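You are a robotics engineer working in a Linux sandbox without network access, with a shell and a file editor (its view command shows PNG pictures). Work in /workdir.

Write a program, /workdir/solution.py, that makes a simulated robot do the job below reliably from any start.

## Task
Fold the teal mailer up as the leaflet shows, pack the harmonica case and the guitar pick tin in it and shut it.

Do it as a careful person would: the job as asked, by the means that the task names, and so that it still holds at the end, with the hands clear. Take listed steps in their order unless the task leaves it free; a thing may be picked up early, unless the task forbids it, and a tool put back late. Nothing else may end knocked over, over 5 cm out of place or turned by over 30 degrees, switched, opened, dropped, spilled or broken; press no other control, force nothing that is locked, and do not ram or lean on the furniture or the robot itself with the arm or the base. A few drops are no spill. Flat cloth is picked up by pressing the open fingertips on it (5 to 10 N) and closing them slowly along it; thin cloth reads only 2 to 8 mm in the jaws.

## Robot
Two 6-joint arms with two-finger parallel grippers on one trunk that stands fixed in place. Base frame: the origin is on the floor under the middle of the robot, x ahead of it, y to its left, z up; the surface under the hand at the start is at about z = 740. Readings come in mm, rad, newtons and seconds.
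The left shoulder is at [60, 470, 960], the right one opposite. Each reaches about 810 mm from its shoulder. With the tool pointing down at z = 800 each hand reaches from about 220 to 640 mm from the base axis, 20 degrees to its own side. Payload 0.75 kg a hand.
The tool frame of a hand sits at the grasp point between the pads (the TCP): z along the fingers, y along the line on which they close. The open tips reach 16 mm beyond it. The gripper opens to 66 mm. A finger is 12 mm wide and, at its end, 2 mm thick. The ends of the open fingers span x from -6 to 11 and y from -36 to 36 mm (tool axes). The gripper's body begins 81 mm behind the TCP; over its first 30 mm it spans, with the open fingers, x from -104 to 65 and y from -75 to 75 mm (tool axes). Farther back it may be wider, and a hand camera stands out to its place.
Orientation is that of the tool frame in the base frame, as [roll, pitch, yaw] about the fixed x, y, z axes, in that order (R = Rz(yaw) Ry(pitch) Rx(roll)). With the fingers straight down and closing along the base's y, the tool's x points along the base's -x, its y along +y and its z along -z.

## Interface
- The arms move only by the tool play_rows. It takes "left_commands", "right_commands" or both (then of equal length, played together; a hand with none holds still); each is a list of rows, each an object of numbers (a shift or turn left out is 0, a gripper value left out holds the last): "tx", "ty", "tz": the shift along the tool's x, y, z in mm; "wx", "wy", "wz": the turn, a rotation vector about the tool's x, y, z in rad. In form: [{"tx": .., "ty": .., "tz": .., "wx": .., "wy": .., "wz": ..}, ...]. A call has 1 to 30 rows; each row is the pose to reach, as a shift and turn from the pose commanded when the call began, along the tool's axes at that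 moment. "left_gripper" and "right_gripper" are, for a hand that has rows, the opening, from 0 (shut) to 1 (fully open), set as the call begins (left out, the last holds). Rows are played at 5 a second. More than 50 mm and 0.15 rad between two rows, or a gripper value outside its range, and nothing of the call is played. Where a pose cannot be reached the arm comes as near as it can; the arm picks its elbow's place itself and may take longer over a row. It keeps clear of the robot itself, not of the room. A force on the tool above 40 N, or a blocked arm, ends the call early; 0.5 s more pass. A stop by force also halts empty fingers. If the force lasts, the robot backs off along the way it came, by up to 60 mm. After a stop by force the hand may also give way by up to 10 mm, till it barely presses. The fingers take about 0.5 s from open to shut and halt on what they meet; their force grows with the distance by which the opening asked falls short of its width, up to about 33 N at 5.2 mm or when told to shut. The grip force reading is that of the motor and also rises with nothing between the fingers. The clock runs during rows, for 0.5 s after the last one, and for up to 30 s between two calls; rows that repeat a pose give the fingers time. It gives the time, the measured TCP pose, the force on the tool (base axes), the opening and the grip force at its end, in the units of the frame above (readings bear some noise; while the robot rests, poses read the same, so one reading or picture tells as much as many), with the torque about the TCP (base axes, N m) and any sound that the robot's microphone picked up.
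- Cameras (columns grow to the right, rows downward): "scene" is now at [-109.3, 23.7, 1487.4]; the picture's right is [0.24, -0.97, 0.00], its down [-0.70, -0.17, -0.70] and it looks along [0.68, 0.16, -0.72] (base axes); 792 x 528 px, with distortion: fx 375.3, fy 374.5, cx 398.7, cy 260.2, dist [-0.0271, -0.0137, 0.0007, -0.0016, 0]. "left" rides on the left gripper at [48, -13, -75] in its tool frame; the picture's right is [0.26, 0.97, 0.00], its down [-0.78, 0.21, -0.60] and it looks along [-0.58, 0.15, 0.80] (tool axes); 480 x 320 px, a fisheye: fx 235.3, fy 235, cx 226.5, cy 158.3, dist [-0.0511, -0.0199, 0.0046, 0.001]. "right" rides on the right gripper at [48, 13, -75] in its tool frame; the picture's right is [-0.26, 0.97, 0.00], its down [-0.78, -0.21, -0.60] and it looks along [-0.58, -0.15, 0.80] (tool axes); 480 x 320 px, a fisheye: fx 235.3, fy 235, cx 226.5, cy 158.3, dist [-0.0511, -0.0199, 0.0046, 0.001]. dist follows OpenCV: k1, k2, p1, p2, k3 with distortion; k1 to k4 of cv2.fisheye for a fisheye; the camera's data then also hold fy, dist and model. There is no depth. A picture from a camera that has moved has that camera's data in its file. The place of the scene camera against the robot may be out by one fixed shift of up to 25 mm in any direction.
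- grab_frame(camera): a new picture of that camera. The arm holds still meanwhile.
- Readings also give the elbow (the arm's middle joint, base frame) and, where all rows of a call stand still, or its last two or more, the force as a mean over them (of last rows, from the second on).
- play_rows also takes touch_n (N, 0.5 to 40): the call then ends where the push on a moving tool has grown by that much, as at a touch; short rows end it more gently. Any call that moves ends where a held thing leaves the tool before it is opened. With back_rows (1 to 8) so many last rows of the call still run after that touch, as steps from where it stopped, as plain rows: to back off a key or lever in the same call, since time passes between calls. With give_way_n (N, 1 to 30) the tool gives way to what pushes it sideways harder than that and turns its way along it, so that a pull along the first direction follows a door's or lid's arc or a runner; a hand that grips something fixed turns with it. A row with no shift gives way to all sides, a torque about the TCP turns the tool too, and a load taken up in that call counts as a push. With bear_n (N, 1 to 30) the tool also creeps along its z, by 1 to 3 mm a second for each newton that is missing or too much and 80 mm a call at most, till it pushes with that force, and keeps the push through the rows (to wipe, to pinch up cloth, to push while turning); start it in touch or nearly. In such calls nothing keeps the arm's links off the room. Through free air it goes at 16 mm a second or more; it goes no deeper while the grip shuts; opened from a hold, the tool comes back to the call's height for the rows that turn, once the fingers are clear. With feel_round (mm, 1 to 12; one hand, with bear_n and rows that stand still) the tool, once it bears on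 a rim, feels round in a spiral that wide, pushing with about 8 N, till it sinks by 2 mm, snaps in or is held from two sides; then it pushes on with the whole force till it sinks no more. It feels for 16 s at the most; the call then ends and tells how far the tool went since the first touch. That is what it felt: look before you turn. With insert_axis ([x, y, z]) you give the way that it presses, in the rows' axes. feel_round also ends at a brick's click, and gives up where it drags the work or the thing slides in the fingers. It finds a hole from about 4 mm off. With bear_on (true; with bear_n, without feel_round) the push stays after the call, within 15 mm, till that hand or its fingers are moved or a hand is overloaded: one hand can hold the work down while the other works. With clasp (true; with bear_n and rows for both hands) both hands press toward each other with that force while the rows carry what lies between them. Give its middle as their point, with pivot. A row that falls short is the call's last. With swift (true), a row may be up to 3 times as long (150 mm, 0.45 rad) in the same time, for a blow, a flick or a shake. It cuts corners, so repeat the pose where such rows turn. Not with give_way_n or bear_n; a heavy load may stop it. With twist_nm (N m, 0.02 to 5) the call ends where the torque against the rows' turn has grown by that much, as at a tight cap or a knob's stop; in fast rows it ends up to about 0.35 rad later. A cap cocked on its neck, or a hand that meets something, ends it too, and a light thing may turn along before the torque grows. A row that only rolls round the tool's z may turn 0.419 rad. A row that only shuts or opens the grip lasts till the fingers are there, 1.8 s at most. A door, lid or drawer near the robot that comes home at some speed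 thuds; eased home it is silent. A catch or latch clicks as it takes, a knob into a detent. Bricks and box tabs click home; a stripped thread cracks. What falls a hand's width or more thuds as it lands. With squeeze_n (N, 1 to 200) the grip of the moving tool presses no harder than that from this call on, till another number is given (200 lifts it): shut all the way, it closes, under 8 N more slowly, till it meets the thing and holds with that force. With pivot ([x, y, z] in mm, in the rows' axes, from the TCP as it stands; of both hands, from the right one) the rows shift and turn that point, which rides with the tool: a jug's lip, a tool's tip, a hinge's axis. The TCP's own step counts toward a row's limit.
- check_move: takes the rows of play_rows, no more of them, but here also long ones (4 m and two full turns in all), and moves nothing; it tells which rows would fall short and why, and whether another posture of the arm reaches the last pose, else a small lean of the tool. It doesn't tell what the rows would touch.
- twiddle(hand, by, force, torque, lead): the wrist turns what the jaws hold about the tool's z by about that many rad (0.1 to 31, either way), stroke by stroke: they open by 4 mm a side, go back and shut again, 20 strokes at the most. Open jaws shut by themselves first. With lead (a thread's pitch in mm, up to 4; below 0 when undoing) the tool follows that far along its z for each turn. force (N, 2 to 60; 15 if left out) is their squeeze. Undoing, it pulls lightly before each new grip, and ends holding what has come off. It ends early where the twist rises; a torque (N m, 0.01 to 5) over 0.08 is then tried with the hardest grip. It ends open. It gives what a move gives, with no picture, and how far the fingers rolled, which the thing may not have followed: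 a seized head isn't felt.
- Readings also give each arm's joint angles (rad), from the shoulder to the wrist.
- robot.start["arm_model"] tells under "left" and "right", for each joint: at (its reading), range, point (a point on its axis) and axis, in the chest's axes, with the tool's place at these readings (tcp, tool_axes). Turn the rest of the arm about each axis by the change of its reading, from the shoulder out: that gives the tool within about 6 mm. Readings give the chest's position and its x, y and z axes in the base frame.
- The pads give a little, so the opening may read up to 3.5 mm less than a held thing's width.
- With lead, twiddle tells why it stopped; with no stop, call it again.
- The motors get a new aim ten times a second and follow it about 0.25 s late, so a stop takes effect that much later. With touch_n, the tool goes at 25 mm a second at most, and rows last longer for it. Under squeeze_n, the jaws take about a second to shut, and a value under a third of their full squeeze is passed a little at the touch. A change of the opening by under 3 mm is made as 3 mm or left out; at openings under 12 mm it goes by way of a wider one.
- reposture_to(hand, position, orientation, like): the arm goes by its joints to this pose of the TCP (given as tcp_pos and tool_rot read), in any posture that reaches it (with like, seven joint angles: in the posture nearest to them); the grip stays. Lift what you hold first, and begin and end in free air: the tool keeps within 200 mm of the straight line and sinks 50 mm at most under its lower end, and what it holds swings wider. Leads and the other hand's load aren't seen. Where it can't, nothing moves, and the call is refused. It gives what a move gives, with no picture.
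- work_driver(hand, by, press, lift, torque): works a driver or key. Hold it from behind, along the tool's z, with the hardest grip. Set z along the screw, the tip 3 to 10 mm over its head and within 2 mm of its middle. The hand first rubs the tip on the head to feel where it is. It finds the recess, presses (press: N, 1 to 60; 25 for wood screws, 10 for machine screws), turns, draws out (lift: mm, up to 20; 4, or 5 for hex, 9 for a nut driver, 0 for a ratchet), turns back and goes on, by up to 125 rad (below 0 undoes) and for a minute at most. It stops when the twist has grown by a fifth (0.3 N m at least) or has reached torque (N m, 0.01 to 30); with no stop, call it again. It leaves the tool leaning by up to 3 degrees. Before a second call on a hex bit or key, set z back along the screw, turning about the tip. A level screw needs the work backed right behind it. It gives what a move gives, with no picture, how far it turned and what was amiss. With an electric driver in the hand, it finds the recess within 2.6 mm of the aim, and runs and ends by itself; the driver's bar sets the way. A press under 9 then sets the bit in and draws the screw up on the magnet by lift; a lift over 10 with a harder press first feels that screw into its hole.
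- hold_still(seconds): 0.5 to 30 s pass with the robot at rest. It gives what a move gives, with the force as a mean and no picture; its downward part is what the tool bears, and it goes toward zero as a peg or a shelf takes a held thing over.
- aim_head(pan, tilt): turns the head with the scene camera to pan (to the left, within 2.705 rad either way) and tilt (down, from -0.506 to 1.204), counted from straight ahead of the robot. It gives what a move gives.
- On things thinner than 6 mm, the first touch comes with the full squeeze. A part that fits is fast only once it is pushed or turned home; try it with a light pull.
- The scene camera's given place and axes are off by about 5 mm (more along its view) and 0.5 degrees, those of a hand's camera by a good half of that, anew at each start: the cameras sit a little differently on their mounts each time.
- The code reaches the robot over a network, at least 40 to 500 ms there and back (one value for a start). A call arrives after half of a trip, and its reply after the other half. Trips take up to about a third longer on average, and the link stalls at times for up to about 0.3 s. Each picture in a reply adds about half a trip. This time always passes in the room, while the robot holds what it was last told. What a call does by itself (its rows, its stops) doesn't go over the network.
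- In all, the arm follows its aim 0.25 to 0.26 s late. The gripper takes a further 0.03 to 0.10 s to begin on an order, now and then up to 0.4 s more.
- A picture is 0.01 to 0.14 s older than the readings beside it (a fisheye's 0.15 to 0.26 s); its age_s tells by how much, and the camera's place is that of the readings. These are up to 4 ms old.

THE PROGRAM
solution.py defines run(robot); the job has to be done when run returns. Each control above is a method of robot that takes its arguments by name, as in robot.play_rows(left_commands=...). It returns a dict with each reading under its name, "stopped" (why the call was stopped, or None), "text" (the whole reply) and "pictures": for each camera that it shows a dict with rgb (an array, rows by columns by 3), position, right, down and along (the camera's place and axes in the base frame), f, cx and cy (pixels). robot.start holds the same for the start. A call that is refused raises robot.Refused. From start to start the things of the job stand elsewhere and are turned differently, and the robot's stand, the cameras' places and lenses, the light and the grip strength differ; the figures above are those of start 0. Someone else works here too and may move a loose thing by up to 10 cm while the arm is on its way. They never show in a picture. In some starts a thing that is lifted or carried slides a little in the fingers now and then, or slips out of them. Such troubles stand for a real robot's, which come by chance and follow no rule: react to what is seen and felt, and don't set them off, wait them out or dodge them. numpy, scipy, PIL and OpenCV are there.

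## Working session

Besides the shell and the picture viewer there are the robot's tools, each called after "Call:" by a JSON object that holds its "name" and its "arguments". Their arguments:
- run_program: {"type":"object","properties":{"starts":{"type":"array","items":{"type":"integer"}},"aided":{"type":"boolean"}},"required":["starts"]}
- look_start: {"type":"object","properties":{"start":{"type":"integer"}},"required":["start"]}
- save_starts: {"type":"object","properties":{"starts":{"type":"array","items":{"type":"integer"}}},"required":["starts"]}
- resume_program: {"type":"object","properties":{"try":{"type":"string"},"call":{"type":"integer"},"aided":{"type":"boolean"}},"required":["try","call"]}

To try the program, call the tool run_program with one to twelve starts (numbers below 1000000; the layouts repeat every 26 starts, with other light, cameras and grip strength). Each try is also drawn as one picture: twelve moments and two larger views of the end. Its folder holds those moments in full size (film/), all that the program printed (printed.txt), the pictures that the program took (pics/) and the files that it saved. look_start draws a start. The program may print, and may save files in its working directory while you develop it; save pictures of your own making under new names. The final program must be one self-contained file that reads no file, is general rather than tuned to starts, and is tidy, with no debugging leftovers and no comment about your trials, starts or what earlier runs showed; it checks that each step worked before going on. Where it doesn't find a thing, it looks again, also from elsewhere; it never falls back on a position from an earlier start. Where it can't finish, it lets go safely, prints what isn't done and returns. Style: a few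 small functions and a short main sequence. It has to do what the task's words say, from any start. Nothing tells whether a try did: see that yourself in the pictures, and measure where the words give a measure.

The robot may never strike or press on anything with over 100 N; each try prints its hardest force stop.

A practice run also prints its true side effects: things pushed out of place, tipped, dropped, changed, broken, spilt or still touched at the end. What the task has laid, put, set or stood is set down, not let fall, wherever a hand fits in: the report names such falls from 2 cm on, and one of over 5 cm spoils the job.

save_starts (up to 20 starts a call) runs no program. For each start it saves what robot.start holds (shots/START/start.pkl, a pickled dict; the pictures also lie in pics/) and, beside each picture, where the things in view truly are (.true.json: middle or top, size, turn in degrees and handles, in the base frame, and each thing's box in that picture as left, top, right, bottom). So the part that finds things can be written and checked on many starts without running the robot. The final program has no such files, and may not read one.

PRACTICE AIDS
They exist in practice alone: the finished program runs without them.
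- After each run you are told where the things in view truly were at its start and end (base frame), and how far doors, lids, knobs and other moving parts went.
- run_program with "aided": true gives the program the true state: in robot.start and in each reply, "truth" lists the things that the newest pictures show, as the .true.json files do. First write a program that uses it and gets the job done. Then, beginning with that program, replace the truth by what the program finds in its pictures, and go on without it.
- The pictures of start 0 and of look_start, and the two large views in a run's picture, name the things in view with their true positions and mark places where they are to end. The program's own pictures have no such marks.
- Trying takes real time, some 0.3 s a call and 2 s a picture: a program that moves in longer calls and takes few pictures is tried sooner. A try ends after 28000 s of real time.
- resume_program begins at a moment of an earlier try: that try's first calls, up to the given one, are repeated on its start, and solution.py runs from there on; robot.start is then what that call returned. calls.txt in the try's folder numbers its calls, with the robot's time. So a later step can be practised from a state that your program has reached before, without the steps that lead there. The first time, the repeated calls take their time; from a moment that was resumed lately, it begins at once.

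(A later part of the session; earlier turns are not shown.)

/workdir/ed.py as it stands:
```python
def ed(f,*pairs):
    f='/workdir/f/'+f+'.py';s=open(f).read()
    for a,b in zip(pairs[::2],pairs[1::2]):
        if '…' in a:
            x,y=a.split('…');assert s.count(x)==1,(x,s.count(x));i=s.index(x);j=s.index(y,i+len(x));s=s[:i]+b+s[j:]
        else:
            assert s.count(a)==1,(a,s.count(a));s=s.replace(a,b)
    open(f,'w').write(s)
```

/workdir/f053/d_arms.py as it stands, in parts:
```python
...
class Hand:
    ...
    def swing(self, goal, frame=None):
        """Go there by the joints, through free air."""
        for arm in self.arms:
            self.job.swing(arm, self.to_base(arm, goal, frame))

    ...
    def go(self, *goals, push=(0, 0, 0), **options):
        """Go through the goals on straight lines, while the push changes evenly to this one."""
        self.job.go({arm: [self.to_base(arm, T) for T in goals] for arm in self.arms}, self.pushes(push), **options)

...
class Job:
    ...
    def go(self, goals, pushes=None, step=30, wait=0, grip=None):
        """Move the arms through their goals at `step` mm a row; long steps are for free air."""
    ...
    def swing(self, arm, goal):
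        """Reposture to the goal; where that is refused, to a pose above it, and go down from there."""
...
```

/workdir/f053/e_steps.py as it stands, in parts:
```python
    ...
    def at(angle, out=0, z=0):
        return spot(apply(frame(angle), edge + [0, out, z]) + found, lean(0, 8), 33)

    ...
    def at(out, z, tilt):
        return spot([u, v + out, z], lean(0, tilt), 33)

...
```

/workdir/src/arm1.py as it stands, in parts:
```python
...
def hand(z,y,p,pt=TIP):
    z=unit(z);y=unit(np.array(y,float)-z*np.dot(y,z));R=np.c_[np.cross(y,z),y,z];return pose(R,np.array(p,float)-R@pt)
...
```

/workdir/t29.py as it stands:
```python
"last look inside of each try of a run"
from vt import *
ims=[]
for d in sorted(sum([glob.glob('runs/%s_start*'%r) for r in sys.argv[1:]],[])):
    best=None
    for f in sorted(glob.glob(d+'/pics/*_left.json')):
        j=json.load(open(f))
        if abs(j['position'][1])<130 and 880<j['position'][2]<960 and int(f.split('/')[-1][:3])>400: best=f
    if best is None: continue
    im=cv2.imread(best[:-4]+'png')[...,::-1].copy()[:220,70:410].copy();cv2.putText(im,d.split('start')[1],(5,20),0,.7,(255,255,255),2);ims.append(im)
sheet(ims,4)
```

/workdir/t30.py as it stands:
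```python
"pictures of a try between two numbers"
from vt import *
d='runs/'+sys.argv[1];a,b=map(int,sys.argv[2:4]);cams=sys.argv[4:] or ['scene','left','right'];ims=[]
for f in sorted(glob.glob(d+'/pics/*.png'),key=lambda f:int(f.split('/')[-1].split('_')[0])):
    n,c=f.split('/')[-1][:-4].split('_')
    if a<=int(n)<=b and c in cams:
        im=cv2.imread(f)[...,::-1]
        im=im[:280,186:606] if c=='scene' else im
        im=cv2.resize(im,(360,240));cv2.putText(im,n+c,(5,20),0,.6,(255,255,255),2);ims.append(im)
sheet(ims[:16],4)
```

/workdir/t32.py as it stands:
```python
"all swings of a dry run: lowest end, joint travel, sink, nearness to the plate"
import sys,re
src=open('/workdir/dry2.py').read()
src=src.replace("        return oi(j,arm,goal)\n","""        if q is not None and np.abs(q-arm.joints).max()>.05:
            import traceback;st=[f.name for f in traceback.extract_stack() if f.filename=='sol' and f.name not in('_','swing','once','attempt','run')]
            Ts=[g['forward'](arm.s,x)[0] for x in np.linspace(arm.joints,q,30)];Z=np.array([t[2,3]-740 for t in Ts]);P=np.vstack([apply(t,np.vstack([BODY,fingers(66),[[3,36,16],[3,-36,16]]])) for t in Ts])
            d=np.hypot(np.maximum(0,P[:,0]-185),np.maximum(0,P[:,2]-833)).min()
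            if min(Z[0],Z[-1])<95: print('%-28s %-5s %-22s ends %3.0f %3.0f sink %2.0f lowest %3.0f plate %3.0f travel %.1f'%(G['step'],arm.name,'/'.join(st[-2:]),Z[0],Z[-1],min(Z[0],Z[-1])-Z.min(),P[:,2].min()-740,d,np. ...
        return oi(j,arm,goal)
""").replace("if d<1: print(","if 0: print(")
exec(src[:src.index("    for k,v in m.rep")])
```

```bash
cd /workdir && python3 - <<'E'
from ed import ed
ed('e_steps','''    hand.swing(at(85, behind, 0, 25))
    hand.go(at(26, behind, 0, 4), step=20, grip=0)
''','''    hand.swing(at(95, 10, 0, 70))
    hand.go(at(85, behind, 0, 25), at(26, behind, 0, 4), step=20, grip=0)
''','''at(70, 41, 40, 25), step=12)''','''at(70, 41, 40, 25), at(85, 41, 40, 65), step=12)''')
E
./build "MISHAPS=9"; python3 t32.py 12 | grep -i "ear\|packed\|start"; PANELS=1 ALL=1 ONLY="fold the left back ear,fold the left front ear,fold the right back,fold the right front" python3 dry2.py 12 | cut -c1-250 | tail -32
```

```text
fold the left back ear       left  crimp_ear/home         ends  93 152 sink  0 lowest  66 plate 110 travel 1.2
fold the right back ear      right crimp_ear/home         ends  94 152 sink  0 lowest  66 plate 110 travel 1.1
The mailer is packed and shut.
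== start 12 475 calls 5268 rows
   branch margin fold the back wall right 0.38 [ 2.  -0.3 -0.6]
   branch margin fold the left back ear left 0.58 [ 1.3  1.2 -2.1]
   branch margin fold the right back ear right 0.91 [ 1.3  1.2 -2. ]
   branch margin fold the tuck flap left 0.91 [1.7 1.4 1.6]
   branch margin fold the left wing left 0.09 [ 1.8  1.4 -1.9]
   branch margin fold the right wing right 0.05 [-1.3 -1.4  1.2]
   branch margin shut the lid right 0.99 [ 2.   1.1 -1.3]
The mailer is packed and shut.
== start 12 475 calls 5268 rows
   l table: crimp_ear:17(4) crimp_ear:18(4) crimp_ear:20(3) crimp_ear:23(5) crimp_ear:24(5) crimp_ear:25(6)
   l f-/l back ear: crimp_ear:17(-1) crimp_ear:28(0) crimp_ear:32(-1) crimp_ear:33(-1)
   l f+/l back ear: crimp_ear:17(-1) crimp_ear:20(-1) crimp_ear:23(-1) crimp_ear:24(-1) crimp_ear:25(-1) crimp_ear:27(-1) crimp_ear:28(-1) crimp_ear:32(-1) crimp_ear:33(-1)
   l f+/back: crimp_ear:25(-1) crimp_ear:27(-1) crimp_ear:28(-1) crimp_ear:32(-1) crimp_ear:33(-1)
   l f+/l wing: crimp_ear:25(-1) crimp_ear:27(-1) crimp_ear:28(-1) crimp_ear:32(-1)
   l rail/l wing: crimp_ear:27(2) crimp_ear:28(-1) crimp_ear:32(0)
   l f-/back: crimp_ear:28(-1)
   l f+/l front ear: crimp_ear:17(-1) crimp_ear:32(-1) crimp_ear:33(0)
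   l f-/l front ear: crimp_ear:17(-1) crimp_ear:20(-1) crimp_ear:23(-1) crimp_ear:24(-1) crimp_ear:25(-1) crimp_ear:27(-1) crimp_ear:28(-1) crimp_ear:32(-1) crimp_ear:33(-1)
   l f-/front: crimp_ear:25(-1) crimp_ear:28(0) crimp_ear:32(-1) crimp_ear:33(0)
   r table: crimp_ear:16(1) crimp_ear:17(0.69) crimp_ear:18(0.69) crimp_ear:20(-0.67) crimp_ear:23(4) crimp_ear:24(4) crimp_ear:25(5) crimp_ear:32(6) crimp_ear:33(6)
   r f-/r back ear: crimp_ear:17(-1) crimp_ear:28(0) crimp_ear:32(-1) crimp_ear:33(-1)
   r f+/r back ear: crimp_ear:17(-1) crimp_ear:20(-1) crimp_ear:23(-1) crimp_ear:24(-1) crimp_ear:25(-1) crimp_ear:27(-1) crimp_ear:28(-1) crimp_ear:32(-1) crimp_ear:33(-1)
   r f+/back: crimp_ear:25(-1) crimp_ear:27(-1) crimp_ear:28(-1) crimp_ear:32(-1) crimp_ear:33(-1)
   r f+/r wing: crimp_ear:25(-1) crimp_ear:27(-1) crimp_ear:28(-1) crimp_ear:32(-1)
   r rail/r wing: crimp_ear:27(3) crimp_ear:28(0) crimp_ear:32(2)
   r d405/r wing: crimp_ear:27(2) crimp_ear:32(4)
   r f-/back: crimp_ear:28(-1)
   r f+/r front ear: crimp_ear:17(-1) crimp_ear:32(-1) crimp_ear:33(0)
   r f-/r front ear: crimp_ear:17(-1) crimp_ear:20(-1) crimp_ear:23(-1) crimp_ear:24(-1) crimp_ear:25(-1) crimp_ear:27(-1) crimp_ear:28(-1) crimp_ear:32(-1) crimp_ear:33(-1)
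   r f-/front: crimp_ear:25(-1) crimp_ear:28(0) crimp_ear:32(-1) crimp_ear:33(0)
```

```bash
cd /workdir && python3 - <<'E'
from ed import ed
ed('e_steps','''    if abs(arm.width - width) > 5:
''','''    if min(abs(arm.width - width), abs(arm.width - height)) > 5:  # after a slip it may lie on its side
''')
E
./build "MISHAPS=9"; python3 dry2.py 3 20 | grep "==\|packed"
```

```text
The mailer is packed and shut.
== start 3 475 calls 5291 rows
The mailer is packed and shut.
== start 20 462 calls 5097 rows
```

Call:
{"name": "run_program", "arguments": {"starts": [172,173,174,175,176,177,178,179,180,181,182,183]}}

```text
start 172: the program ran to its end; ended at 1042 s after 699 calls; force stops 0; side effects: none; picture: runs/058_start172/film.png
truly, at the start (base frame, mm): teal mailer middle [368.0, 5.0, 741.0], turned -48.0 degrees; harmonica case middle [321.0, 349.0, 751.0], turned 80.0 degrees; teal mailer inside top [371.0, 7.0, 743.0], turned -48.0 degrees; guitar pick tin middle [378.0, -272.0, 749.0], turned -88.0 degrees; teal mailer right front ear middle [378.0, -133.0, 741.0], turned to -0.0 degrees (shut 90.0, open 0.0); teal mailer right outer wall middle [450.0, -85.0, 741.0], turned to -0.0 degrees (shut 90.0, open 0.0); teal mailer right wall top middle [474.0, -112.0, 741.0], turned to 0.0 degrees (shut 90.0, open 0.0); teal mailer right inner wall middle [497.0, -138.0, 741.0], turned to 0.0 degrees (shut 90.0, open 0.0); teal mailer front wall middle [305.0, -53.0, 741.0], turned to 0.0 degrees (shut 90.0, open 0.0); teal mailer left back ear middle [358.0, 142.0, 741.0], turned to 0.0 degrees (shut 90.0, open 0.0); teal mailer left lid wing middle [428.0, 195.0, 741.0], turned to 0.0 degrees (shut 90.0, open 0.0); teal mailer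 left wall top middle [263.0, 121.0, 741.0], turned to 0.0 degrees (shut 90.0, open 0.0); teal mailer left outer wall middle [287.0, 94.0, 741.0], turned to -0.0 degrees (shut 90.0, open 0.0); teal mailer right back ear middle [505.0, -19.0, 741.0], turned to 0.0 degrees (shut 90.0, open 0.0); teal mailer left inner wall middle [239.0, 147.0, 741.0], turned to 0.0 degrees (shut 90.0, open 0.0); teal mailer back wall middle [433.0, 63.0, 741.0], turned to -0.0 degrees (shut 90.0, open 0.0)
truly, at the end (base frame, mm): teal mailer middle [360.0, -9.0, 741.0], turned -91.0 degrees; teal mailer right wall top middle [358.0, -94.0, 806.0], turned to 93.0 degrees (shut 90.0, open 0.0); teal mailer left wall top middle [362.0, 76.0, 806.0], turned to 91.1 degrees (shut 90.0, open 0.0); teal mailer right outer wall middle [358.0, -98.0, 774.0], turned to 89.6 degrees (shut 90.0, open 0.0); teal mailer right lid wing middle [359.0, -87.0, 780.0], turned to 89.1 degrees (shut 90.0, open 0.0); teal mailer right inner wall middle [358.0, -91.0, 774.0], turned to 86.4 degrees (shut 90.0, open 0.0); teal mailer left outer wall middle [362.0, 79.0, 774.0], turned to 89.6 degrees (shut 90.0, open 0.0); teal mailer left inner wall middle [362.0, 72.0, 774.0], turned to 88.3 degrees (shut 90.0, open 0.0); teal mailer lid middle [360.0, -9.0, 804.0], turned to 91.5 degrees (shut 90.0, open 0.0); teal mailer front wall middle [305.0, -8.0, 774.0], turned to 89.4 degrees (shut 90.0, open 0.0); mailer leaflet middle [751.0, 167.0, 873.0], turned -78.0 degrees; linen napkin middle [677.0, -457.0, 757.0], its own corners [[698.0, -441.0, 741.0], [722.0, -537.0, 743.0], [742.0, -530.0, 761.0], [679.0, -323.0, 741.0]], 28% lying open
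truly, parts that move: teal mailer right front ear turns from 90 (shut) to 0 (open) degrees: -0 at the start, -54.2 to 172 on the way, 89.8 at the end; teal mailer right outer wall turns from 90 (shut) to 0 (open) degrees: -0 at the start, -0 to 90.5 on the way, 89.6 at the end; teal mailer right wall top turns from 90 (shut) to 0 (open) degrees: 0 at the start, -6.6 to 97.9 on the way, 93 at the end; teal mailer right inner wall turns from 90 (shut) to 0 (open) degrees: 0 at the start, -0.4 to 109.7 on the way, 86.4 at the end; teal mailer front wall turns from 90 (shut) to 0 (open) degrees: 0 at the start, 0 to 153.8 on the way, 89.4 at the end; teal mailer left back ear turns from 90 (shut) to 0 (open) degrees: 0 at the start, -77.8 to 172 on the way, 89.5 at the end; teal mailer left lid wing turns from 90 (shut) to 0 (open) degrees: 0 at the start, -1.5 to 114.5 on the way, 89.1 at the end; teal mailer left wall top turns from 90 (shut) to 0 (open) degrees: 0 at the start, -6 to 98.6 on the way, 91.1 at the end
fold the front wall: the front stands at -1 degrees
The mailer is packed and shut.

start 173: the program ran to its end; ended at 963 s after 632 calls; force stops 0; side effects: none; picture: runs/058_start173/film.png
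truly, at the start (base frame, mm): teal mailer middle [346.0, -91.0, 741.0], turned -139.0 degrees; harmonica case middle [460.0, 216.0, 751.0], turned -164.0 degrees; teal mailer inside top [349.0, -94.0, 743.0], turned -139.0 degrees; guitar pick tin middle [308.0, -391.0, 749.0], turned 116.0 degrees; teal mailer left front ear middle [372.0, 44.0, 741.0], turned to -0.0 degrees (shut 90.0, open 0.0); teal mailer front wall middle [289.0, -26.0, 741.0], turned to 0.0 degrees (shut 90.0, open 0.0); teal mailer left outer wall middle [437.0, -12.0, 741.0], turned to -0.0 degrees (shut 90.0, open 0.0); teal mailer left wall top middle [464.0, 12.0, 741.0], turned to 0.0 degrees (shut 90.0, open 0.0); teal mailer left inner wall middle [491.0, 35.0, 741.0], turned to 0.0 degrees (shut 90.0, open 0.0); teal mailer right back ear middle [320.0, -227.0, 741.0], turned to 0.0 degrees (shut 90.0, open 0.0); teal mailer right lid wing middle [382.0, -287.0, 741.0], turned to 0.0 degrees (shut 90.0, open 0.0); teal mailer left back ear middle [484.0, -84.0, 741.0], turned to 0.0 degrees (shut 90.0, open 0.0); teal mailer back wall middle [403.0, -157.0, 741.0], turned to -0.0 degrees (shut 90.0, open 0.0); teal mailer lid middle [459.0, -221.0, 741.0], turned to -0.0 degrees (shut 90.0, open 0.0); teal mailer right front ear middle [208.0, -98.0, 741.0], turned to -0.0 degrees (shut 90.0, open 0.0); teal mailer right outer wall middle [255.0, -171.0, 741.0], turned to -0.0 degrees (shut 90.0, open 0.0)
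truly, at the end (base frame, mm): teal mailer middle [391.0, 2.0, 741.0], turned -91.0 degrees; teal mailer right wall top middle [390.0, -83.0, 806.0], turned to 93.8 degrees (shut 90.0, open 0.0); teal mailer left wall top middle [392.0, 87.0, 806.0], turned to 93.1 degrees (shut 90.0, open 0.0); teal mailer right outer wall middle [390.0, -87.0, 774.0], turned to 89.6 degrees (shut 90.0, open 0.0); teal mailer left outer wall middle [392.0, 90.0, 774.0], turned to 89.6 degrees (shut 90.0, open 0.0); teal mailer right inner wall middle [390.0, -80.0, 774.0], turned to 85.6 degrees (shut 90.0, open 0.0); teal mailer left inner wall middle [392.0, 83.0, 774.0], turned to 86.2 degrees (shut 90.0, open 0.0); teal mailer lid middle [392.0, 2.0, 804.0], turned to 91.5 degrees (shut 90.0, open 0.0); teal mailer front wall middle [337.0, 2.0, 774.0], turned to 89.4 degrees (shut 90.0, open 0.0); blue shorts middle [685.0, 430.0, 766.0], its own corners (two of the hem, then the upper outer ends) [[618.0, 476.0, 741.0], [791.0, 440.0, 741.0], [673.0, 428.0, 761.0], [672.0, 460.0, 768.0]], the middle of its top edge [626.0, 487.0, 765.0], 21% lying open; mailer leaflet middle [759.0, -174.0, 873.0], turned -109.0 degrees
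truly, parts that move: teal mailer left front ear turns from 90 (shut) to 0 (open) degrees: -0 at the start, -43 to 172 on the way, 89.9 at the end; teal mailer front wall turns from 90 (shut) to 0 (open) degrees: 0 at the start, 0 to 150.8 on the way, 89.4 at the end; teal mailer left outer wall turns from 90 (shut) to 0 (open) degrees: -0 at the start, -0 to 90.6 on the way, 89.6 at the end; teal mailer left wall top turns from 90 (shut) to 0 (open) degrees: 0 at the start, -5.7 to 98.9 on the way, 93.1 at the end; teal mailer left inner wall turns from 90 (shut) to 0 (open) degrees: 0 at the start, 0 to 108 on the way, 86.2 at the end; teal mailer right back ear turns from 90 (shut) to 0 (open) degrees: 0 at the start, -77.8 to 172 on the way, 89.5 at the end; teal mailer right lid wing turns from 90 (shut) to 0 (open) degrees: 0 at the start, 0 to 117.1 on the way, 89.1 at the end; teal mailer left back ear turns from 90 (shut) to 0 (open) degrees: 0 at the start, -77.8 to 172 on the way, 89.5 at the end
The mailer is packed and shut.

start 174: the program ran to its end; ended at 1135 s after 663 calls; force stops 0; side effects: none; picture: runs/058_start174/film.png
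truly, at the start (base frame, mm): teal mailer middle [309.0, 73.0, 741.0], turned -78.0 degrees; harmonica case middle [332.0, 385.0, 751.0], turned -158.0 degrees; teal mailer inside top [313.0, 74.0, 743.0], turned -78.0 degrees; guitar pick tin middle [333.0, -287.0, 749.0], turned -79.0 degrees; teal mailer left back ear middle [371.0, 197.0, 741.0], turned to 0.0 degrees (shut 90.0, open 0.0); teal mailer right front ear middle [248.0, -50.0, 741.0], turned to -0.0 degrees (shut 90.0, open 0.0); teal mailer left wall top middle [278.0, 227.0, 741.0], turned to 0.0 degrees (shut 90.0, open 0.0); teal mailer right outer wall middle [334.0, -45.0, 741.0], turned to -0.0 degrees (shut 90.0, open 0.0); teal mailer left inner wall middle [271.0, 262.0, 741.0], turned to 0.0 degrees (shut 90.0, open 0.0); teal mailer right wall top middle [341.0, -80.0, 741.0], turned to 0.0 degrees (shut 90.0, open 0.0); teal mailer left lid wing middle [457.0, 207.0, 741.0], turned to 0.0 degrees (shut 90.0, open 0.0); teal mailer left outer wall middle [285.0, 192.0, 741.0], turned to -0.0 degrees (shut 90.0, open 0.0); teal mailer right inner wall middle [348.0, -115.0, 741.0], turned to 0.0 degrees (shut 90.0, open 0.0); teal mailer front wall middle [225.0, 56.0, 741.0], turned to 0.0 degrees (shut 90.0, open 0.0); teal mailer right back ear middle [415.0, -16.0, 741.0], turned to 0.0 degrees (shut 90.0, open 0.0); teal mailer back wall middle [394.0, 91.0, 741.0], turned to -0.0 degrees (shut 90.0, open 0.0)
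truly, at the end (base frame, mm): teal mailer middle [379.0, 1.0, 741.0], turned -91.0 degrees; teal mailer right wall top middle [377.0, -84.0, 806.0], turned to 93.8 degrees (shut 90.0, open 0.0); teal mailer left wall top middle [380.0, 86.0, 806.0], turned to 93.8 degrees (shut 90.0, open 0.0); teal mailer right outer wall middle [377.0, -88.0, 774.0], turned to 89.6 degrees (shut 90.0, open 0.0); teal mailer left outer wall middle [380.0, 90.0, 774.0], turned to 89.6 degrees (shut 90.0, open 0.0); teal mailer right inner wall middle [377.0, -80.0, 774.0], turned to 85.6 degrees (shut 90.0, open 0.0); teal mailer left inner wall middle [380.0, 82.0, 774.0], turned to 85.5 degrees (shut 90.0, open 0.0); teal mailer lid middle [379.0, 1.0, 804.0], turned to 91.5 degrees (shut 90.0, open 0.0); teal mailer front wall middle [324.0, 2.0, 774.0], turned to 89.3 degrees (shut 90.0, open 0.0); linen napkin middle [539.0, -521.0, 757.0], its own corners [[562.0, -509.0, 741.0], [567.0, -608.0, 743.0], [588.0, -605.0, 761.0], [567.0, -390.0, 741.0]], 28% lying open; mailer leaflet middle [726.0, -69.0, 873.0], turned -94.0 degrees
truly, parts that move: teal mailer left back ear turns from 90 (shut) to 0 (open) degrees: 0 at the start, -78 to 172 on the way, 89.5 at the end; teal mailer right front ear turns from 90 (shut) to 0 (open) degrees: -0 at the start, -57.9 to 172 on the way, 89.5 at the end; teal mailer left wall top turns from 90 (shut) to 0 (open) degrees: 0 at the start, -5.9 to 98.6 on the way, 93.8 at the end; teal mailer right outer wall turns from 90 (shut) to 0 (open) degrees: -0 at the start, -0 to 90.6 on the way, 89.6 at the end; teal mailer left inner wall turns from 90 (shut) to 0 (open) degrees: 0 at the start, 0 to 106.5 on the way, 85.5 at the end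; teal mailer right wall top turns from 90 (shut) to 0 (open) degrees: 0 at the start, -5.1 to 98.2 on the way, 93.8 at the end; teal mailer left lid wing turns from 90 (shut) to 0 (open) degrees: 0 at the start, -1.4 to 120.7 on the way, 89.1 at the end; teal mailer left outer wall turns from 90 (shut) to 0 (open) degrees: -0 at the start, -0 to 90.6 on the way, 89.6 at the end
pack the harmonica case: stopped in row 12 (left hand): the held thing left the tool; the commanded pose is now the measured one
The mailer is packed and shut.

start 175: the program ran to its end; ended at 1103 s after 614 calls; force stops 0; side effects: none; picture: runs/058_start175/film.png
truly, at the start (base frame, mm): teal mailer middle [330.0, -45.0, 741.0], turned -83.0 degrees; harmonica case middle [429.0, 337.0, 751.0], turned -94.0 degrees; teal mailer inside top [334.0, -45.0, 743.0], turned -83.0 degrees; guitar pick tin middle [336.0, -341.0, 749.0], turned -38.0 degrees; teal mailer right wall top middle [349.0, -201.0, 741.0], turned to 0.0 degrees (shut 90.0, open 0.0); teal mailer right outer wall middle [345.0, -165.0, 741.0], turned to -0.0 degrees (shut 90.0, open 0.0); teal mailer right inner wall middle [353.0, -236.0, 741.0], turned to 0.0 degrees (shut 90.0, open 0.0); teal mailer right back ear middle [428.0, -143.0, 741.0], turned to 0.0 degrees (shut 90.0, open 0.0); teal mailer left outer wall middle [315.0, 75.0, 741.0], turned to -0.0 degrees (shut 90.0, open 0.0); teal mailer left wall top middle [310.0, 110.0, 741.0], turned to 0.0 degrees (shut 90.0, open 0.0); teal mailer left back ear middle [401.0, 73.0, 741.0], turned to 0.0 degrees (shut 90.0, open 0.0); teal mailer left inner wall middle [306.0, 145.0, 741.0], turned to 0.0 degrees (shut 90.0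, open 0.0); teal mailer right front ear middle [259.0, -164.0, 741.0], turned to -0.0 degrees (shut 90.0, open 0.0); teal mailer left front ear middle [232.0, 52.0, 741.0], turned to -0.0 degrees (shut 90.0, open 0.0); teal mailer right lid wing middle [512.0, -125.0, 741.0], turned to 0.0 degrees (shut 90.0, open 0.0); teal mailer back wall middle [416.0, -35.0, 741.0], turned to -0.0 degrees (shut 90.0, open 0.0)
truly, at the end (base frame, mm): teal mailer middle [388.0, -3.0, 741.0], turned -93.0 degrees; teal mailer right wall top middle [383.0, -88.0, 806.0], turned to 93.3 degrees (shut 90.0, open 0.0); teal mailer left wall top middle [392.0, 83.0, 806.0], turned to 93.5 degrees (shut 90.0, open 0.0); teal mailer right outer wall middle [383.0, -91.0, 774.0], turned to 89.6 degrees (shut 90.0, open 0.0); teal mailer left outer wall middle [393.0, 86.0, 774.0], turned to 89.6 degrees (shut 90.0, open 0.0); teal mailer right lid wing middle [385.0, -80.0, 780.0], turned to 89.1 degrees (shut 90.0, open 0.0); teal mailer right inner wall middle [384.0, -84.0, 774.0], turned to 86.1 degrees (shut 90.0, open 0.0); teal mailer left inner wall middle [392.0, 79.0, 774.0], turned to 85.9 degrees (shut 90.0, open 0.0); teal mailer lid middle [388.0, -3.0, 804.0], turned to 91.5 degrees (shut 90.0, open 0.0); teal mailer front wall middle [334.0, 0.0, 774.0], turned to 89.4 degrees (shut 90.0, open 0.0); teal mailer tuck flap middle [337.0, 0.0, 773.0], turned to 88.1 degrees (shut 90.0, open 0.0); teal mailer back wall middle [441.0, -5.0, 774.0], turned to 91.0 degrees (shut 90.0, open 0.0); blue shorts middle [636.0, 541.0, 766.0], its own corners (two of the hem, then the upper outer ends) [[563.0, 578.0, 741.0], [740.0, 564.0, 741.0], [625.0, 538.0, 761.0], [619.0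, 568.0, 768.0]], the middle of its top edge [570.0, 590.0, 765.0], 21% lying open; linen napkin middle [589.0, -578.0, 757.0], its own corners [[613.0, -567.0, 741.0], [617.0, -666.0, 743.0], [638.0, -663.0, 761.0], [618.0, -448.0, 741.0]], 28% lying open
truly, parts that move: teal mailer right wall top turns from 90 (shut) to 0 (open) degrees: 0 at the start, -6.7 to 99 on the way, 93.3 at the end; teal mailer right outer wall turns from 90 (shut) to 0 (open) degrees: -0 at the start, -0 to 90.6 on the way, 89.6 at the end; teal mailer right inner wall turns from 90 (shut) to 0 (open) degrees: 0 at the start, 0 to 109.3 on the way, 86.1 at the end; teal mailer right back ear turns from 90 (shut) to 0 (open) degrees: 0 at the start, -77.5 to 172 on the way, 89.5 at the end; teal mailer left outer wall turns from 90 (shut) to 0 (open) degrees: -0 at the start, -0 to 90.6 on the way, 89.6 at the end; teal mailer left wall top turns from 90 (shut) to 0 (open) degrees: 0 at the start, 0 to 99 on the way, 93.5 at the end; teal mailer left back ear turns from 90 (shut) to 0 (open) degrees: 0 at the start, -77.5 to 172 on the way, 89.5 at the end; teal mailer left inner wall turns from 90 (shut) to 0 (open) degrees: 0 at the start, -9.8 to 109.5 on the way, 85.9 at the end
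The mailer is packed and shut.

start 176: the program ran to its end; ended at 984 s after 633 calls; force stops 0; side effects: none; picture: runs/058_start176/film.png
truly, at the start (base frame, mm): teal mailer middle [363.0, -15.0, 741.0], turned -87.0 degrees; harmonica case middle [394.0, 390.0, 751.0], turned -150.0 degrees; teal mailer inside top [367.0, -15.0, 743.0], turned -87.0 degrees; guitar pick tin middle [342.0, -290.0, 750.0], turned 175.0 degrees; teal mailer left inner wall middle [352.0, 177.0, 741.0], turned to 0.0 degrees (shut 90.0, open 0.0); teal mailer left wall top middle [354.0, 142.0, 741.0], turned to 0.0 degrees (shut 90.0, open 0.0); teal mailer left outer wall middle [356.0, 106.0, 741.0], turned to -0.0 degrees (shut 90.0, open 0.0); teal mailer left back ear middle [442.0, 99.0, 741.0], turned to 0.0 degrees (shut 90.0, open 0.0); teal mailer right outer wall middle [370.0, -136.0, 741.0], turned to -0.0 degrees (shut 90.0, open 0.0); teal mailer right front ear middle [285.0, -128.0, 741.0], turned to -0.0 degrees (shut 90.0, open 0.0); teal mailer right wall top middle [372.0, -171.0, 741.0], turned to 0.0 degrees (shut 90.0, open 0.0); teal mailer left front ear middle [272.0, 89.0, 741.0], turned to -0.0 degrees (shut 90.0, open 0.0); teal mailer right inner wall middle [374.0, -207.0, 741.0], turned to 0.0 degrees (shut 90.0, open 0.0); teal mailer front wall middle [277.0, -20.0, 741.0], turned to 0.0 degrees (shut 90.0, open 0.0); teal mailer right back ear middle [454.0, -118.0, 741.0], turned to 0.0 degrees (shut 90.0, open 0.0); teal mailer left lid wing middle [529.0, 96.0, 741.0], turned to 0.0 degrees (shut 90.0, open 0.0)
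truly, at the end (base frame, mm): teal mailer middle [382.0, -3.0, 741.0], turned -89.0 degrees; teal mailer right wall top middle [383.0, -88.0, 806.0], turned to 93.6 degrees (shut 90.0, open 0.0); teal mailer left wall top middle [380.0, 83.0, 806.0], turned to 92.9 degrees (shut 90.0, open 0.0); teal mailer right outer wall middle [383.0, -91.0, 774.0], turned to 89.6 degrees (shut 90.0, open 0.0); teal mailer right inner wall middle [383.0, -84.0, 774.0], turned to 85.7 degrees (shut 90.0, open 0.0); teal mailer left outer wall middle [380.0, 86.0, 774.0], turned to 89.6 degrees (shut 90.0, open 0.0); teal mailer left inner wall middle [380.0, 79.0, 774.0], turned to 86.4 degrees (shut 90.0, open 0.0); teal mailer lid middle [382.0, -3.0, 804.0], turned to 91.5 degrees (shut 90.0, open 0.0); teal mailer front wall middle [327.0, -4.0, 774.0], turned to 89.3 degrees (shut 90.0, open 0.0); teal mailer back wall middle [435.0, -2.0, 774.0], turned to 91.0 degrees (shut 90.0, open 0.0); linen napkin middle [654.0, -438.0, 757.0], its own corners [[676.0, -423.0, 741.0], [694.0, -521.0, 743.0], [715.0, -515.0, 761.0], [665.0, -305.0, 741.0]], 28% lying open
truly, parts that move: teal mailer left inner wall turns from 90 (shut) to 0 (open) degrees: 0 at the start, 0 to 109.1 on the way, 86.4 at the end; teal mailer left wall top turns from 90 (shut) to 0 (open) degrees: 0 at the start, -6.2 to 99 on the way, 92.9 at the end; teal mailer left outer wall turns from 90 (shut) to 0 (open) degrees: -0 at the start, -0 to 90.6 on the way, 89.6 at the end; teal mailer left back ear turns from 90 (shut) to 0 (open) degrees: 0 at the start, -77.7 to 172 on the way, 89.5 at the end; teal mailer right outer wall turns from 90 (shut) to 0 (open) degrees: -0 at the start, -0 to 90.6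 on the way, 89.6 at the end; teal mailer right front ear turns from 90 (shut) to 0 (open) degrees: -0 at the start, -55.8 to 172 on the way, 89.5 at the end; teal mailer right wall top turns from 90 (shut) to 0 (open) degrees: 0 at the start, -6.5 to 99.3 on the way, 93.6 at the end; teal mailer left front ear turns from 90 (shut) to 0 (open) degrees: -0 at the start, -55.8 to 172 on the way, 89.9 at the end
The mailer is packed and shut.

start 177: the program ran to its end; ended at 1020 s after 634 calls; force stops 0; side effects: none; picture: runs/058_start177/film.png
truly, at the start (base frame, mm): teal mailer middle [366.0, 99.0, 741.0], turned -65.0 degrees; harmonica case middle [284.0, 413.0, 751.0], turned -135.0 degrees; teal mailer inside top [369.0, 101.0, 743.0], turned -65.0 degrees; guitar pick tin middle [415.0, -245.0, 749.0], turned -177.0 degrees; teal mailer right front ear middle [335.0, -36.0, 741.0], turned to -0.0 degrees (shut 90.0, open 0.0); teal mailer front wall middle [288.0, 62.0, 741.0], turned to 0.0 degrees (shut 90.0, open 0.0); teal mailer right outer wall middle [417.0, -10.0, 741.0], turned to -0.0 degrees (shut 90.0, open 0.0); teal mailer right wall top middle [433.0, -43.0, 741.0], turned to 0.0 degrees (shut 90.0, open 0.0); teal mailer right inner wall middle [448.0, -75.0, 741.0], turned to 0.0 degrees (shut 90.0, open 0.0); teal mailer right back ear middle [489.0, 37.0, 741.0], turned to 0.0 degrees (shut 90.0, open 0.0); teal mailer left front ear middle [242.0, 161.0, 741.0], turned to -0.0 degrees (shut 90.0, open 0.0); teal mailer left back ear middle [396.0, 234.0, 741.0], turned to 0.0 degrees (shut 90.0, open 0.0); teal mailer left lid wing middle [478.0, 263.0, 741.0], turned to 0.0 degrees (shut 90.0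, open 0.0); teal mailer left wall top middle [299.0, 241.0, 741.0], turned to 0.0 degrees (shut 90.0, open 0.0); teal mailer left inner wall middle [284.0, 273.0, 741.0], turned to 0.0 degrees (shut 90.0, open 0.0); teal mailer back wall middle [444.0, 136.0, 741.0], turned to -0.0 degrees (shut 90.0, open 0.0)
truly, at the end (base frame, mm): teal mailer middle [388.0, -2.0, 741.0], turned -93.0 degrees; teal mailer right wall top middle [384.0, -87.0, 806.0], turned to 93.7 degrees (shut 90.0, open 0.0); teal mailer left wall top middle [392.0, 83.0, 806.0], turned to 93.0 degrees (shut 90.0, open 0.0); teal mailer right outer wall middle [384.0, -90.0, 774.0], turned to 89.6 degrees (shut 90.0, open 0.0); teal mailer left outer wall middle [392.0, 86.0, 774.0], turned to 89.6 degrees (shut 90.0, open 0.0); teal mailer right inner wall middle [385.0, -83.0, 774.0], turned to 85.7 degrees (shut 90.0, open 0.0); teal mailer left inner wall middle [392.0, 79.0, 774.0], turned to 86.4 degrees (shut 90.0, open 0.0); teal mailer lid middle [389.0, -2.0, 804.0], turned to 91.5 degrees (shut 90.0, open 0.0); teal mailer front wall middle [334.0, 0.0, 774.0], turned to 89.4 degrees (shut 90.0, open 0.0); mailer leaflet middle [761.0, 232.0, 873.0], turned -75.0 degrees; linen napkin middle [738.0, -360.0, 757.0], its own corners [[756.0, -341.0, 741.0], [793.0, -433.0, 743.0], [812.0, -424.0, 761.0], [723.0, -227.0, 741.0]], 28% lying open
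truly, parts that move: teal mailer right front ear turns from 90 (shut) to 0 (open) degrees: -0 at the start, -49.9 to 172 on the way, 89.5 at the end; teal mailer front wall turns from 90 (shut) to 0 (open) degrees: 0 at the start, 0 to 152.6 on the way, 89.4 at the end; teal mailer right outer wall turns from 90 (shut) to 0 (open) degrees: -0 at the start, -0 to 90.6 on the way, 89.6 at the end; teal mailer right wall top turns from 90 (shut) to 0 (open) degrees: 0 at the start, -6.8 to 97.6 on the way, 93.7 at the end; teal mailer right inner wall turns from 90 (shut) to 0 (open) degrees: 0 at the start, 0 to 108.9 on the way, 85.7 at the end; teal mailer right back ear turns from 90 (shut) to 0 (open) degrees: 0 at the start, -77.2 to 172 on the way, 89.5 at the end; teal mailer left front ear turns from 90 (shut) to 0 (open) degrees: -0 at the start, -49.9 to 172 on the way, 89.5 at the end; teal mailer left back ear turns from 90 (shut) to 0 (open) degrees: 0 at the start, -77.2 to 172 on the way, 89.5 at the end
The mailer is packed and shut.

start 178: the program ran to its end; ended at 1018 s after 628 calls; force stops 0; side effects: none; picture: runs/058_start178/film.png
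truly, at the start (base frame, mm): teal mailer middle [329.0, -122.0, 741.0], turned -119.0 degrees; harmonica case middle [375.0, 241.0, 751.0], turned -105.0 degrees; teal mailer inside top [333.0, -124.0, 743.0], turned -119.0 degrees; guitar pick tin middle [241.0, -427.0, 749.0], turned 64.0 degrees; teal mailer left front ear middle [306.0, 14.0, 741.0], turned to -0.0 degrees (shut 90.0, open 0.0); teal mailer left wall top middle [404.0, 16.0, 741.0], turned to 0.0 degrees (shut 90.0, open 0.0); teal mailer left outer wall middle [387.0, -16.0, 741.0], turned to -0.0 degrees (shut 90.0, open 0.0); teal mailer left inner wall middle [421.0, 47.0, 741.0], turned to 0.0 degrees (shut 90.0, open 0.0); teal mailer right back ear middle [352.0, -258.0, 741.0], turned to 0.0 degrees (shut 90.0, open 0.0); teal mailer right lid wing middle [431.0, -292.0, 741.0], turned to 0.0 degrees (shut 90.0, open 0.0); teal mailer left back ear middle [456.0, -67.0, 741.0], turned to 0.0 degrees (shut 90.0, open 0.0); teal mailer front wall middle [253.0, -81.0, 741.0], turned to 0.0 degrees (shut 90.0, open 0.0); teal mailer right inner wall middle [237.0, -291.0, 741.0], turned to 0.0 degrees (shut 90.0, open 0.0); teal mailer right wall top middle [254.0, -260.0, 741.0], turned to 0.0 degrees (shut 90.0, open 0.0); teal mailer right outer wall middle [271.0, -228.0, 741.0], turned to -0.0 degrees (shut 90.0, open 0.0); teal mailer lid middle [480.0, -204.0, 741.0], turned to -0.0 degrees (shut 90.0, open 0.0)
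truly, at the end (base frame, mm): teal mailer middle [387.0, 0.0, 741.0], turned -91.0 degrees; teal mailer right wall top middle [386.0, -85.0, 806.0], turned to 93.1 degrees (shut 90.0, open 0.0); teal mailer left wall top middle [389.0, 86.0, 806.0], turned to 92.9 degrees (shut 90.0, open 0.0); teal mailer right outer wall middle [386.0, -88.0, 774.0], turned to 89.6 degrees (shut 90.0, open 0.0); teal mailer left outer wall middle [389.0, 89.0, 774.0], turned to 89.6 degrees (shut 90.0, open 0.0); teal mailer right inner wall middle [386.0, -81.0, 774.0], turned to 86.2 degrees (shut 90.0, open 0.0); teal mailer left inner wall middle [389.0, 82.0, 774.0], turned to 86.4 degrees (shut 90.0, open 0.0); teal mailer lid middle [388.0, 0.0, 804.0], turned to 91.5 degrees (shut 90.0, open 0.0); teal mailer front wall middle [333.0, 1.0, 774.0], turned to 89.4 degrees (shut 90.0, open 0.0); teal mailer tuck flap middle [336.0, 1.0, 773.0], turned to 88.1 degrees (shut 90.0, open 0.0); teal mailer back wall middle [441.0, -1.0, 774.0], turned to 91.0 degrees (shut 90.0, open 0.0); blue shorts middle [598.0, 442.0, 766.0], its own corners (two of the hem, then the upper outer ends) [[527.0, 483.0, 741.0], [702.0, 460.0, 741.0], [586.0, 439.0, 761.0], [582.0, 470.0, 768.0]], the middle of its top edge [534.0, 494.0, 764.0], 21% lying open; mailer leaflet middle [727.0, -131.0, 873.0], turned -100.0 degrees
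truly, parts that move: teal mailer left front ear turns from 90 (shut) to 0 (open) degrees: -0 at the start, -54.1 to 172 on the way, 89.7 at the end; teal mailer left wall top turns from 90 (shut) to 0 (open) degrees: 0 at the start, -6.3 to 99.1 on the way, 92.9 at the end; teal mailer left outer wall turns from 90 (shut) to 0 (open) degrees: -0 at the start, -0 to 90.6 on the way, 89.6 at the end; teal mailer left inner wall turns from 90 (shut) to 0 (open) degrees: 0 at the start, 0 to 108.3 on the way, 86.4 at the end; teal mailer right back ear turns from 90 (shut) to 0 (open) degrees: 0 at the start, -78 to 172 on the way, 89.5 at the end; teal mailer right lid wing turns from 90 (shut) to 0 (open) degrees: 0 at the start, 0 to 115.3 on the way, 89.1 at the end; teal mailer left back ear turns from 90 (shut) to 0 (open) degrees: 0 at the start, -78 to 172 on the way, 89.5 at the end; teal mailer front wall turns from 90 (shut) to 0 (open) degrees: 0 at the start, 0 to 153.8 on the way, 89.4 at the end
The mailer is packed and shut.

start 179: the program ran to its end; ended at 1049 s after 685 calls; force stops 1, the hardest at 40 N; side effects: none; picture: runs/058_start179/film.png
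truly, at the start (base frame, mm): teal mailer middle [329.0, 123.0, 741.0], turned -112.0 degrees; harmonica case middle [229.0, 370.0, 751.0], turned 137.0 degrees; teal mailer inside top [333.0, 121.0, 743.0], turned -112.0 degrees; guitar pick tin middle [391.0, -229.0, 749.0], turned -105.0 degrees; teal mailer right back ear middle [367.0, -10.0, 741.0], turned to 0.0 degrees (shut 90.0, open 0.0); teal mailer right outer wall middle [284.0, 11.0, 741.0], turned to -0.0 degrees (shut 90.0, open 0.0); teal mailer right wall top middle [270.0, -23.0, 741.0], turned to 0.0 degrees (shut 90.0, open 0.0); teal mailer right inner wall middle [257.0, -55.0, 741.0], turned to 0.0 degrees (shut 90.0, open 0.0); teal mailer right lid wing middle [450.0, -35.0, 741.0], turned to 0.0 degrees (shut 90.0, open 0.0); teal mailer back wall middle [409.0, 90.0, 741.0], turned to -0.0 degrees (shut 90.0, open 0.0); teal mailer left front ear middle [291.0, 256.0, 741.0], turned to -0.0 degrees (shut 90.0, open 0.0); teal mailer left wall top middle [388.0, 268.0, 741.0], turned to 0.0 degrees (shut 90.0, open 0.0); teal mailer left inner wall middle [401.0, 301.0, 741.0], turned to 0.0 degrees (shut 90.0, open 0.0); teal mailer right front ear middle [209.0, 54.0, 741.0], turned to -0.0 degrees (shut 90.0, open 0.0); teal mailer left outer wall middle [374.0, 235.0, 741.0], turned to -0.0 degrees (shut 90.0, open 0.0); teal mailer lid middle [488.0, 59.0, 741.0], turned to -0.0 degrees (shut 90.0, open 0.0)
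truly, at the end (base frame, mm): teal mailer middle [370.0, -1.0, 741.0], turned -90.0 degrees; teal mailer left wall top middle [370.0, 84.0, 806.0], turned to 93.4 degrees (shut 90.0, open 0.0); teal mailer right wall top middle [369.0, -86.0, 806.0], turned to 93.8 degrees (shut 90.0, open 0.0); teal mailer left outer wall middle [370.0, 88.0, 774.0], turned to 89.6 degrees (shut 90.0, open 0.0); teal mailer right outer wall middle [369.0, -89.0, 774.0], turned to 89.6 degrees (shut 90.0, open 0.0); teal mailer left inner wall middle [370.0, 81.0, 774.0], turned to 86.0 degrees (shut 90.0, open 0.0); teal mailer right inner wall middle [369.0, -82.0, 774.0], turned to 85.5 degrees (shut 90.0, open 0.0); teal mailer lid middle [370.0, -1.0, 804.0], turned to 91.5 degrees (shut 90.0, open 0.0); teal mailer front wall middle [315.0, -1.0, 774.0], turned to 89.4 degrees (shut 90.0, open 0.0); mailer leaflet middle [733.0, 201.0, 873.0], turned -77.0 degrees; linen napkin middle [709.0, -391.0, 757.0], its own corners [[727.0, -373.0, 741.0], [763.0, -465.0, 743.0], [782.0, -456.0, 761.0], [695.0, -258.0, 741.0]], 28% lying open
truly, parts that move: teal mailer right back ear turns from 90 (shut) to 0 (open) degrees: 0 at the start, -78 to 172 on the way, 89.5 at the end; teal mailer right outer wall turns from 90 (shut) to 0 (open) degrees: -0 at the start, -0 to 90.6 on the way, 89.6 at the end; teal mailer right wall top turns from 90 (shut) to 0 (open) degrees: 0 at the start, -4 to 98.7 on the way, 93.8 at the end; teal mailer right inner wall turns from 90 (shut) to 0 (open) degrees: 0 at the start, 0 to 110.1 on the way, 85.5 at the end; teal mailer right lid wing turns from 90 (shut) to 0 (open) degrees: 0 at the start, 0 to 112 on the way, 89.1 at the end; teal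 mailer back wall turns from 90 (shut) to 0 (open) degrees: -0 at the start, -0 to 161.1 on the way, 91.2 at the end; teal mailer left front ear turns from 90 (shut) to 0 (open) degrees: -0 at the start, -48.8 to 172 on the way, 90 at the end; teal mailer left wall top turns from 90 (shut) to 0 (open) degrees: 0 at the start, 0 to 98.9 on the way, 93.4 at the end
raise the left side: stopped in row 12 (right hand): the force on the tool passed its limit at 40 N (the readings are from after the stop); the commanded pose is now the measured one
The mailer is packed and shut.

start 180: the program ran to its end; ended at 953 s after 631 calls; force stops 0; side effects: none; picture: runs/058_start180/film.png
truly, at the start (base frame, mm): teal mailer middle [372.0, 116.0, 741.0], turned -48.0 degrees; harmonica case middle [312.0, 451.0, 751.0], turned -34.0 degrees; teal mailer inside top [375.0, 119.0, 743.0], turned -48.0 degrees; guitar pick tin middle [381.0, -186.0, 749.0], turned 47.0 degrees; teal mailer right front ear middle [380.0, -22.0, 741.0], turned to -0.0 degrees (shut 90.0, open 0.0); teal mailer front wall middle [307.0, 59.0, 741.0], turned to 0.0 degrees (shut 90.0, open 0.0); teal mailer right outer wall middle [452.0, 25.0, 741.0], turned to -0.0 degrees (shut 90.0, open 0.0); teal mailer right wall top middle [476.0, -1.0, 741.0], turned to 0.0 degrees (shut 90.0, open 0.0); teal mailer right inner wall middle [499.0, -28.0, 741.0], turned to 0.0 degrees (shut 90.0, open 0.0); teal mailer left back ear middle [364.0, 254.0, 741.0], turned to 0.0 degrees (shut 90.0, open 0.0); teal mailer left inner wall middle [245.0, 260.0, 741.0], turned to 0.0 degrees (shut 90.0, open 0.0); teal mailer left wall top middle [268.0, 234.0, 741.0], turned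 to 0.0 degrees (shut 90.0, open 0.0); teal mailer left lid wing middle [433.0, 305.0, 741.0], turned to 0.0 degrees (shut 90.0, open 0.0); teal mailer left outer wall middle [292.0, 207.0, 741.0], turned to -0.0 degrees (shut 90.0, open 0.0); teal mailer right back ear middle [508.0, 91.0, 741.0], turned to 0.0 degrees (shut 90.0, open 0.0); teal mailer left front ear middle [236.0, 141.0, 741.0], turned to -0.0 degrees (shut 90.0, open 0.0)
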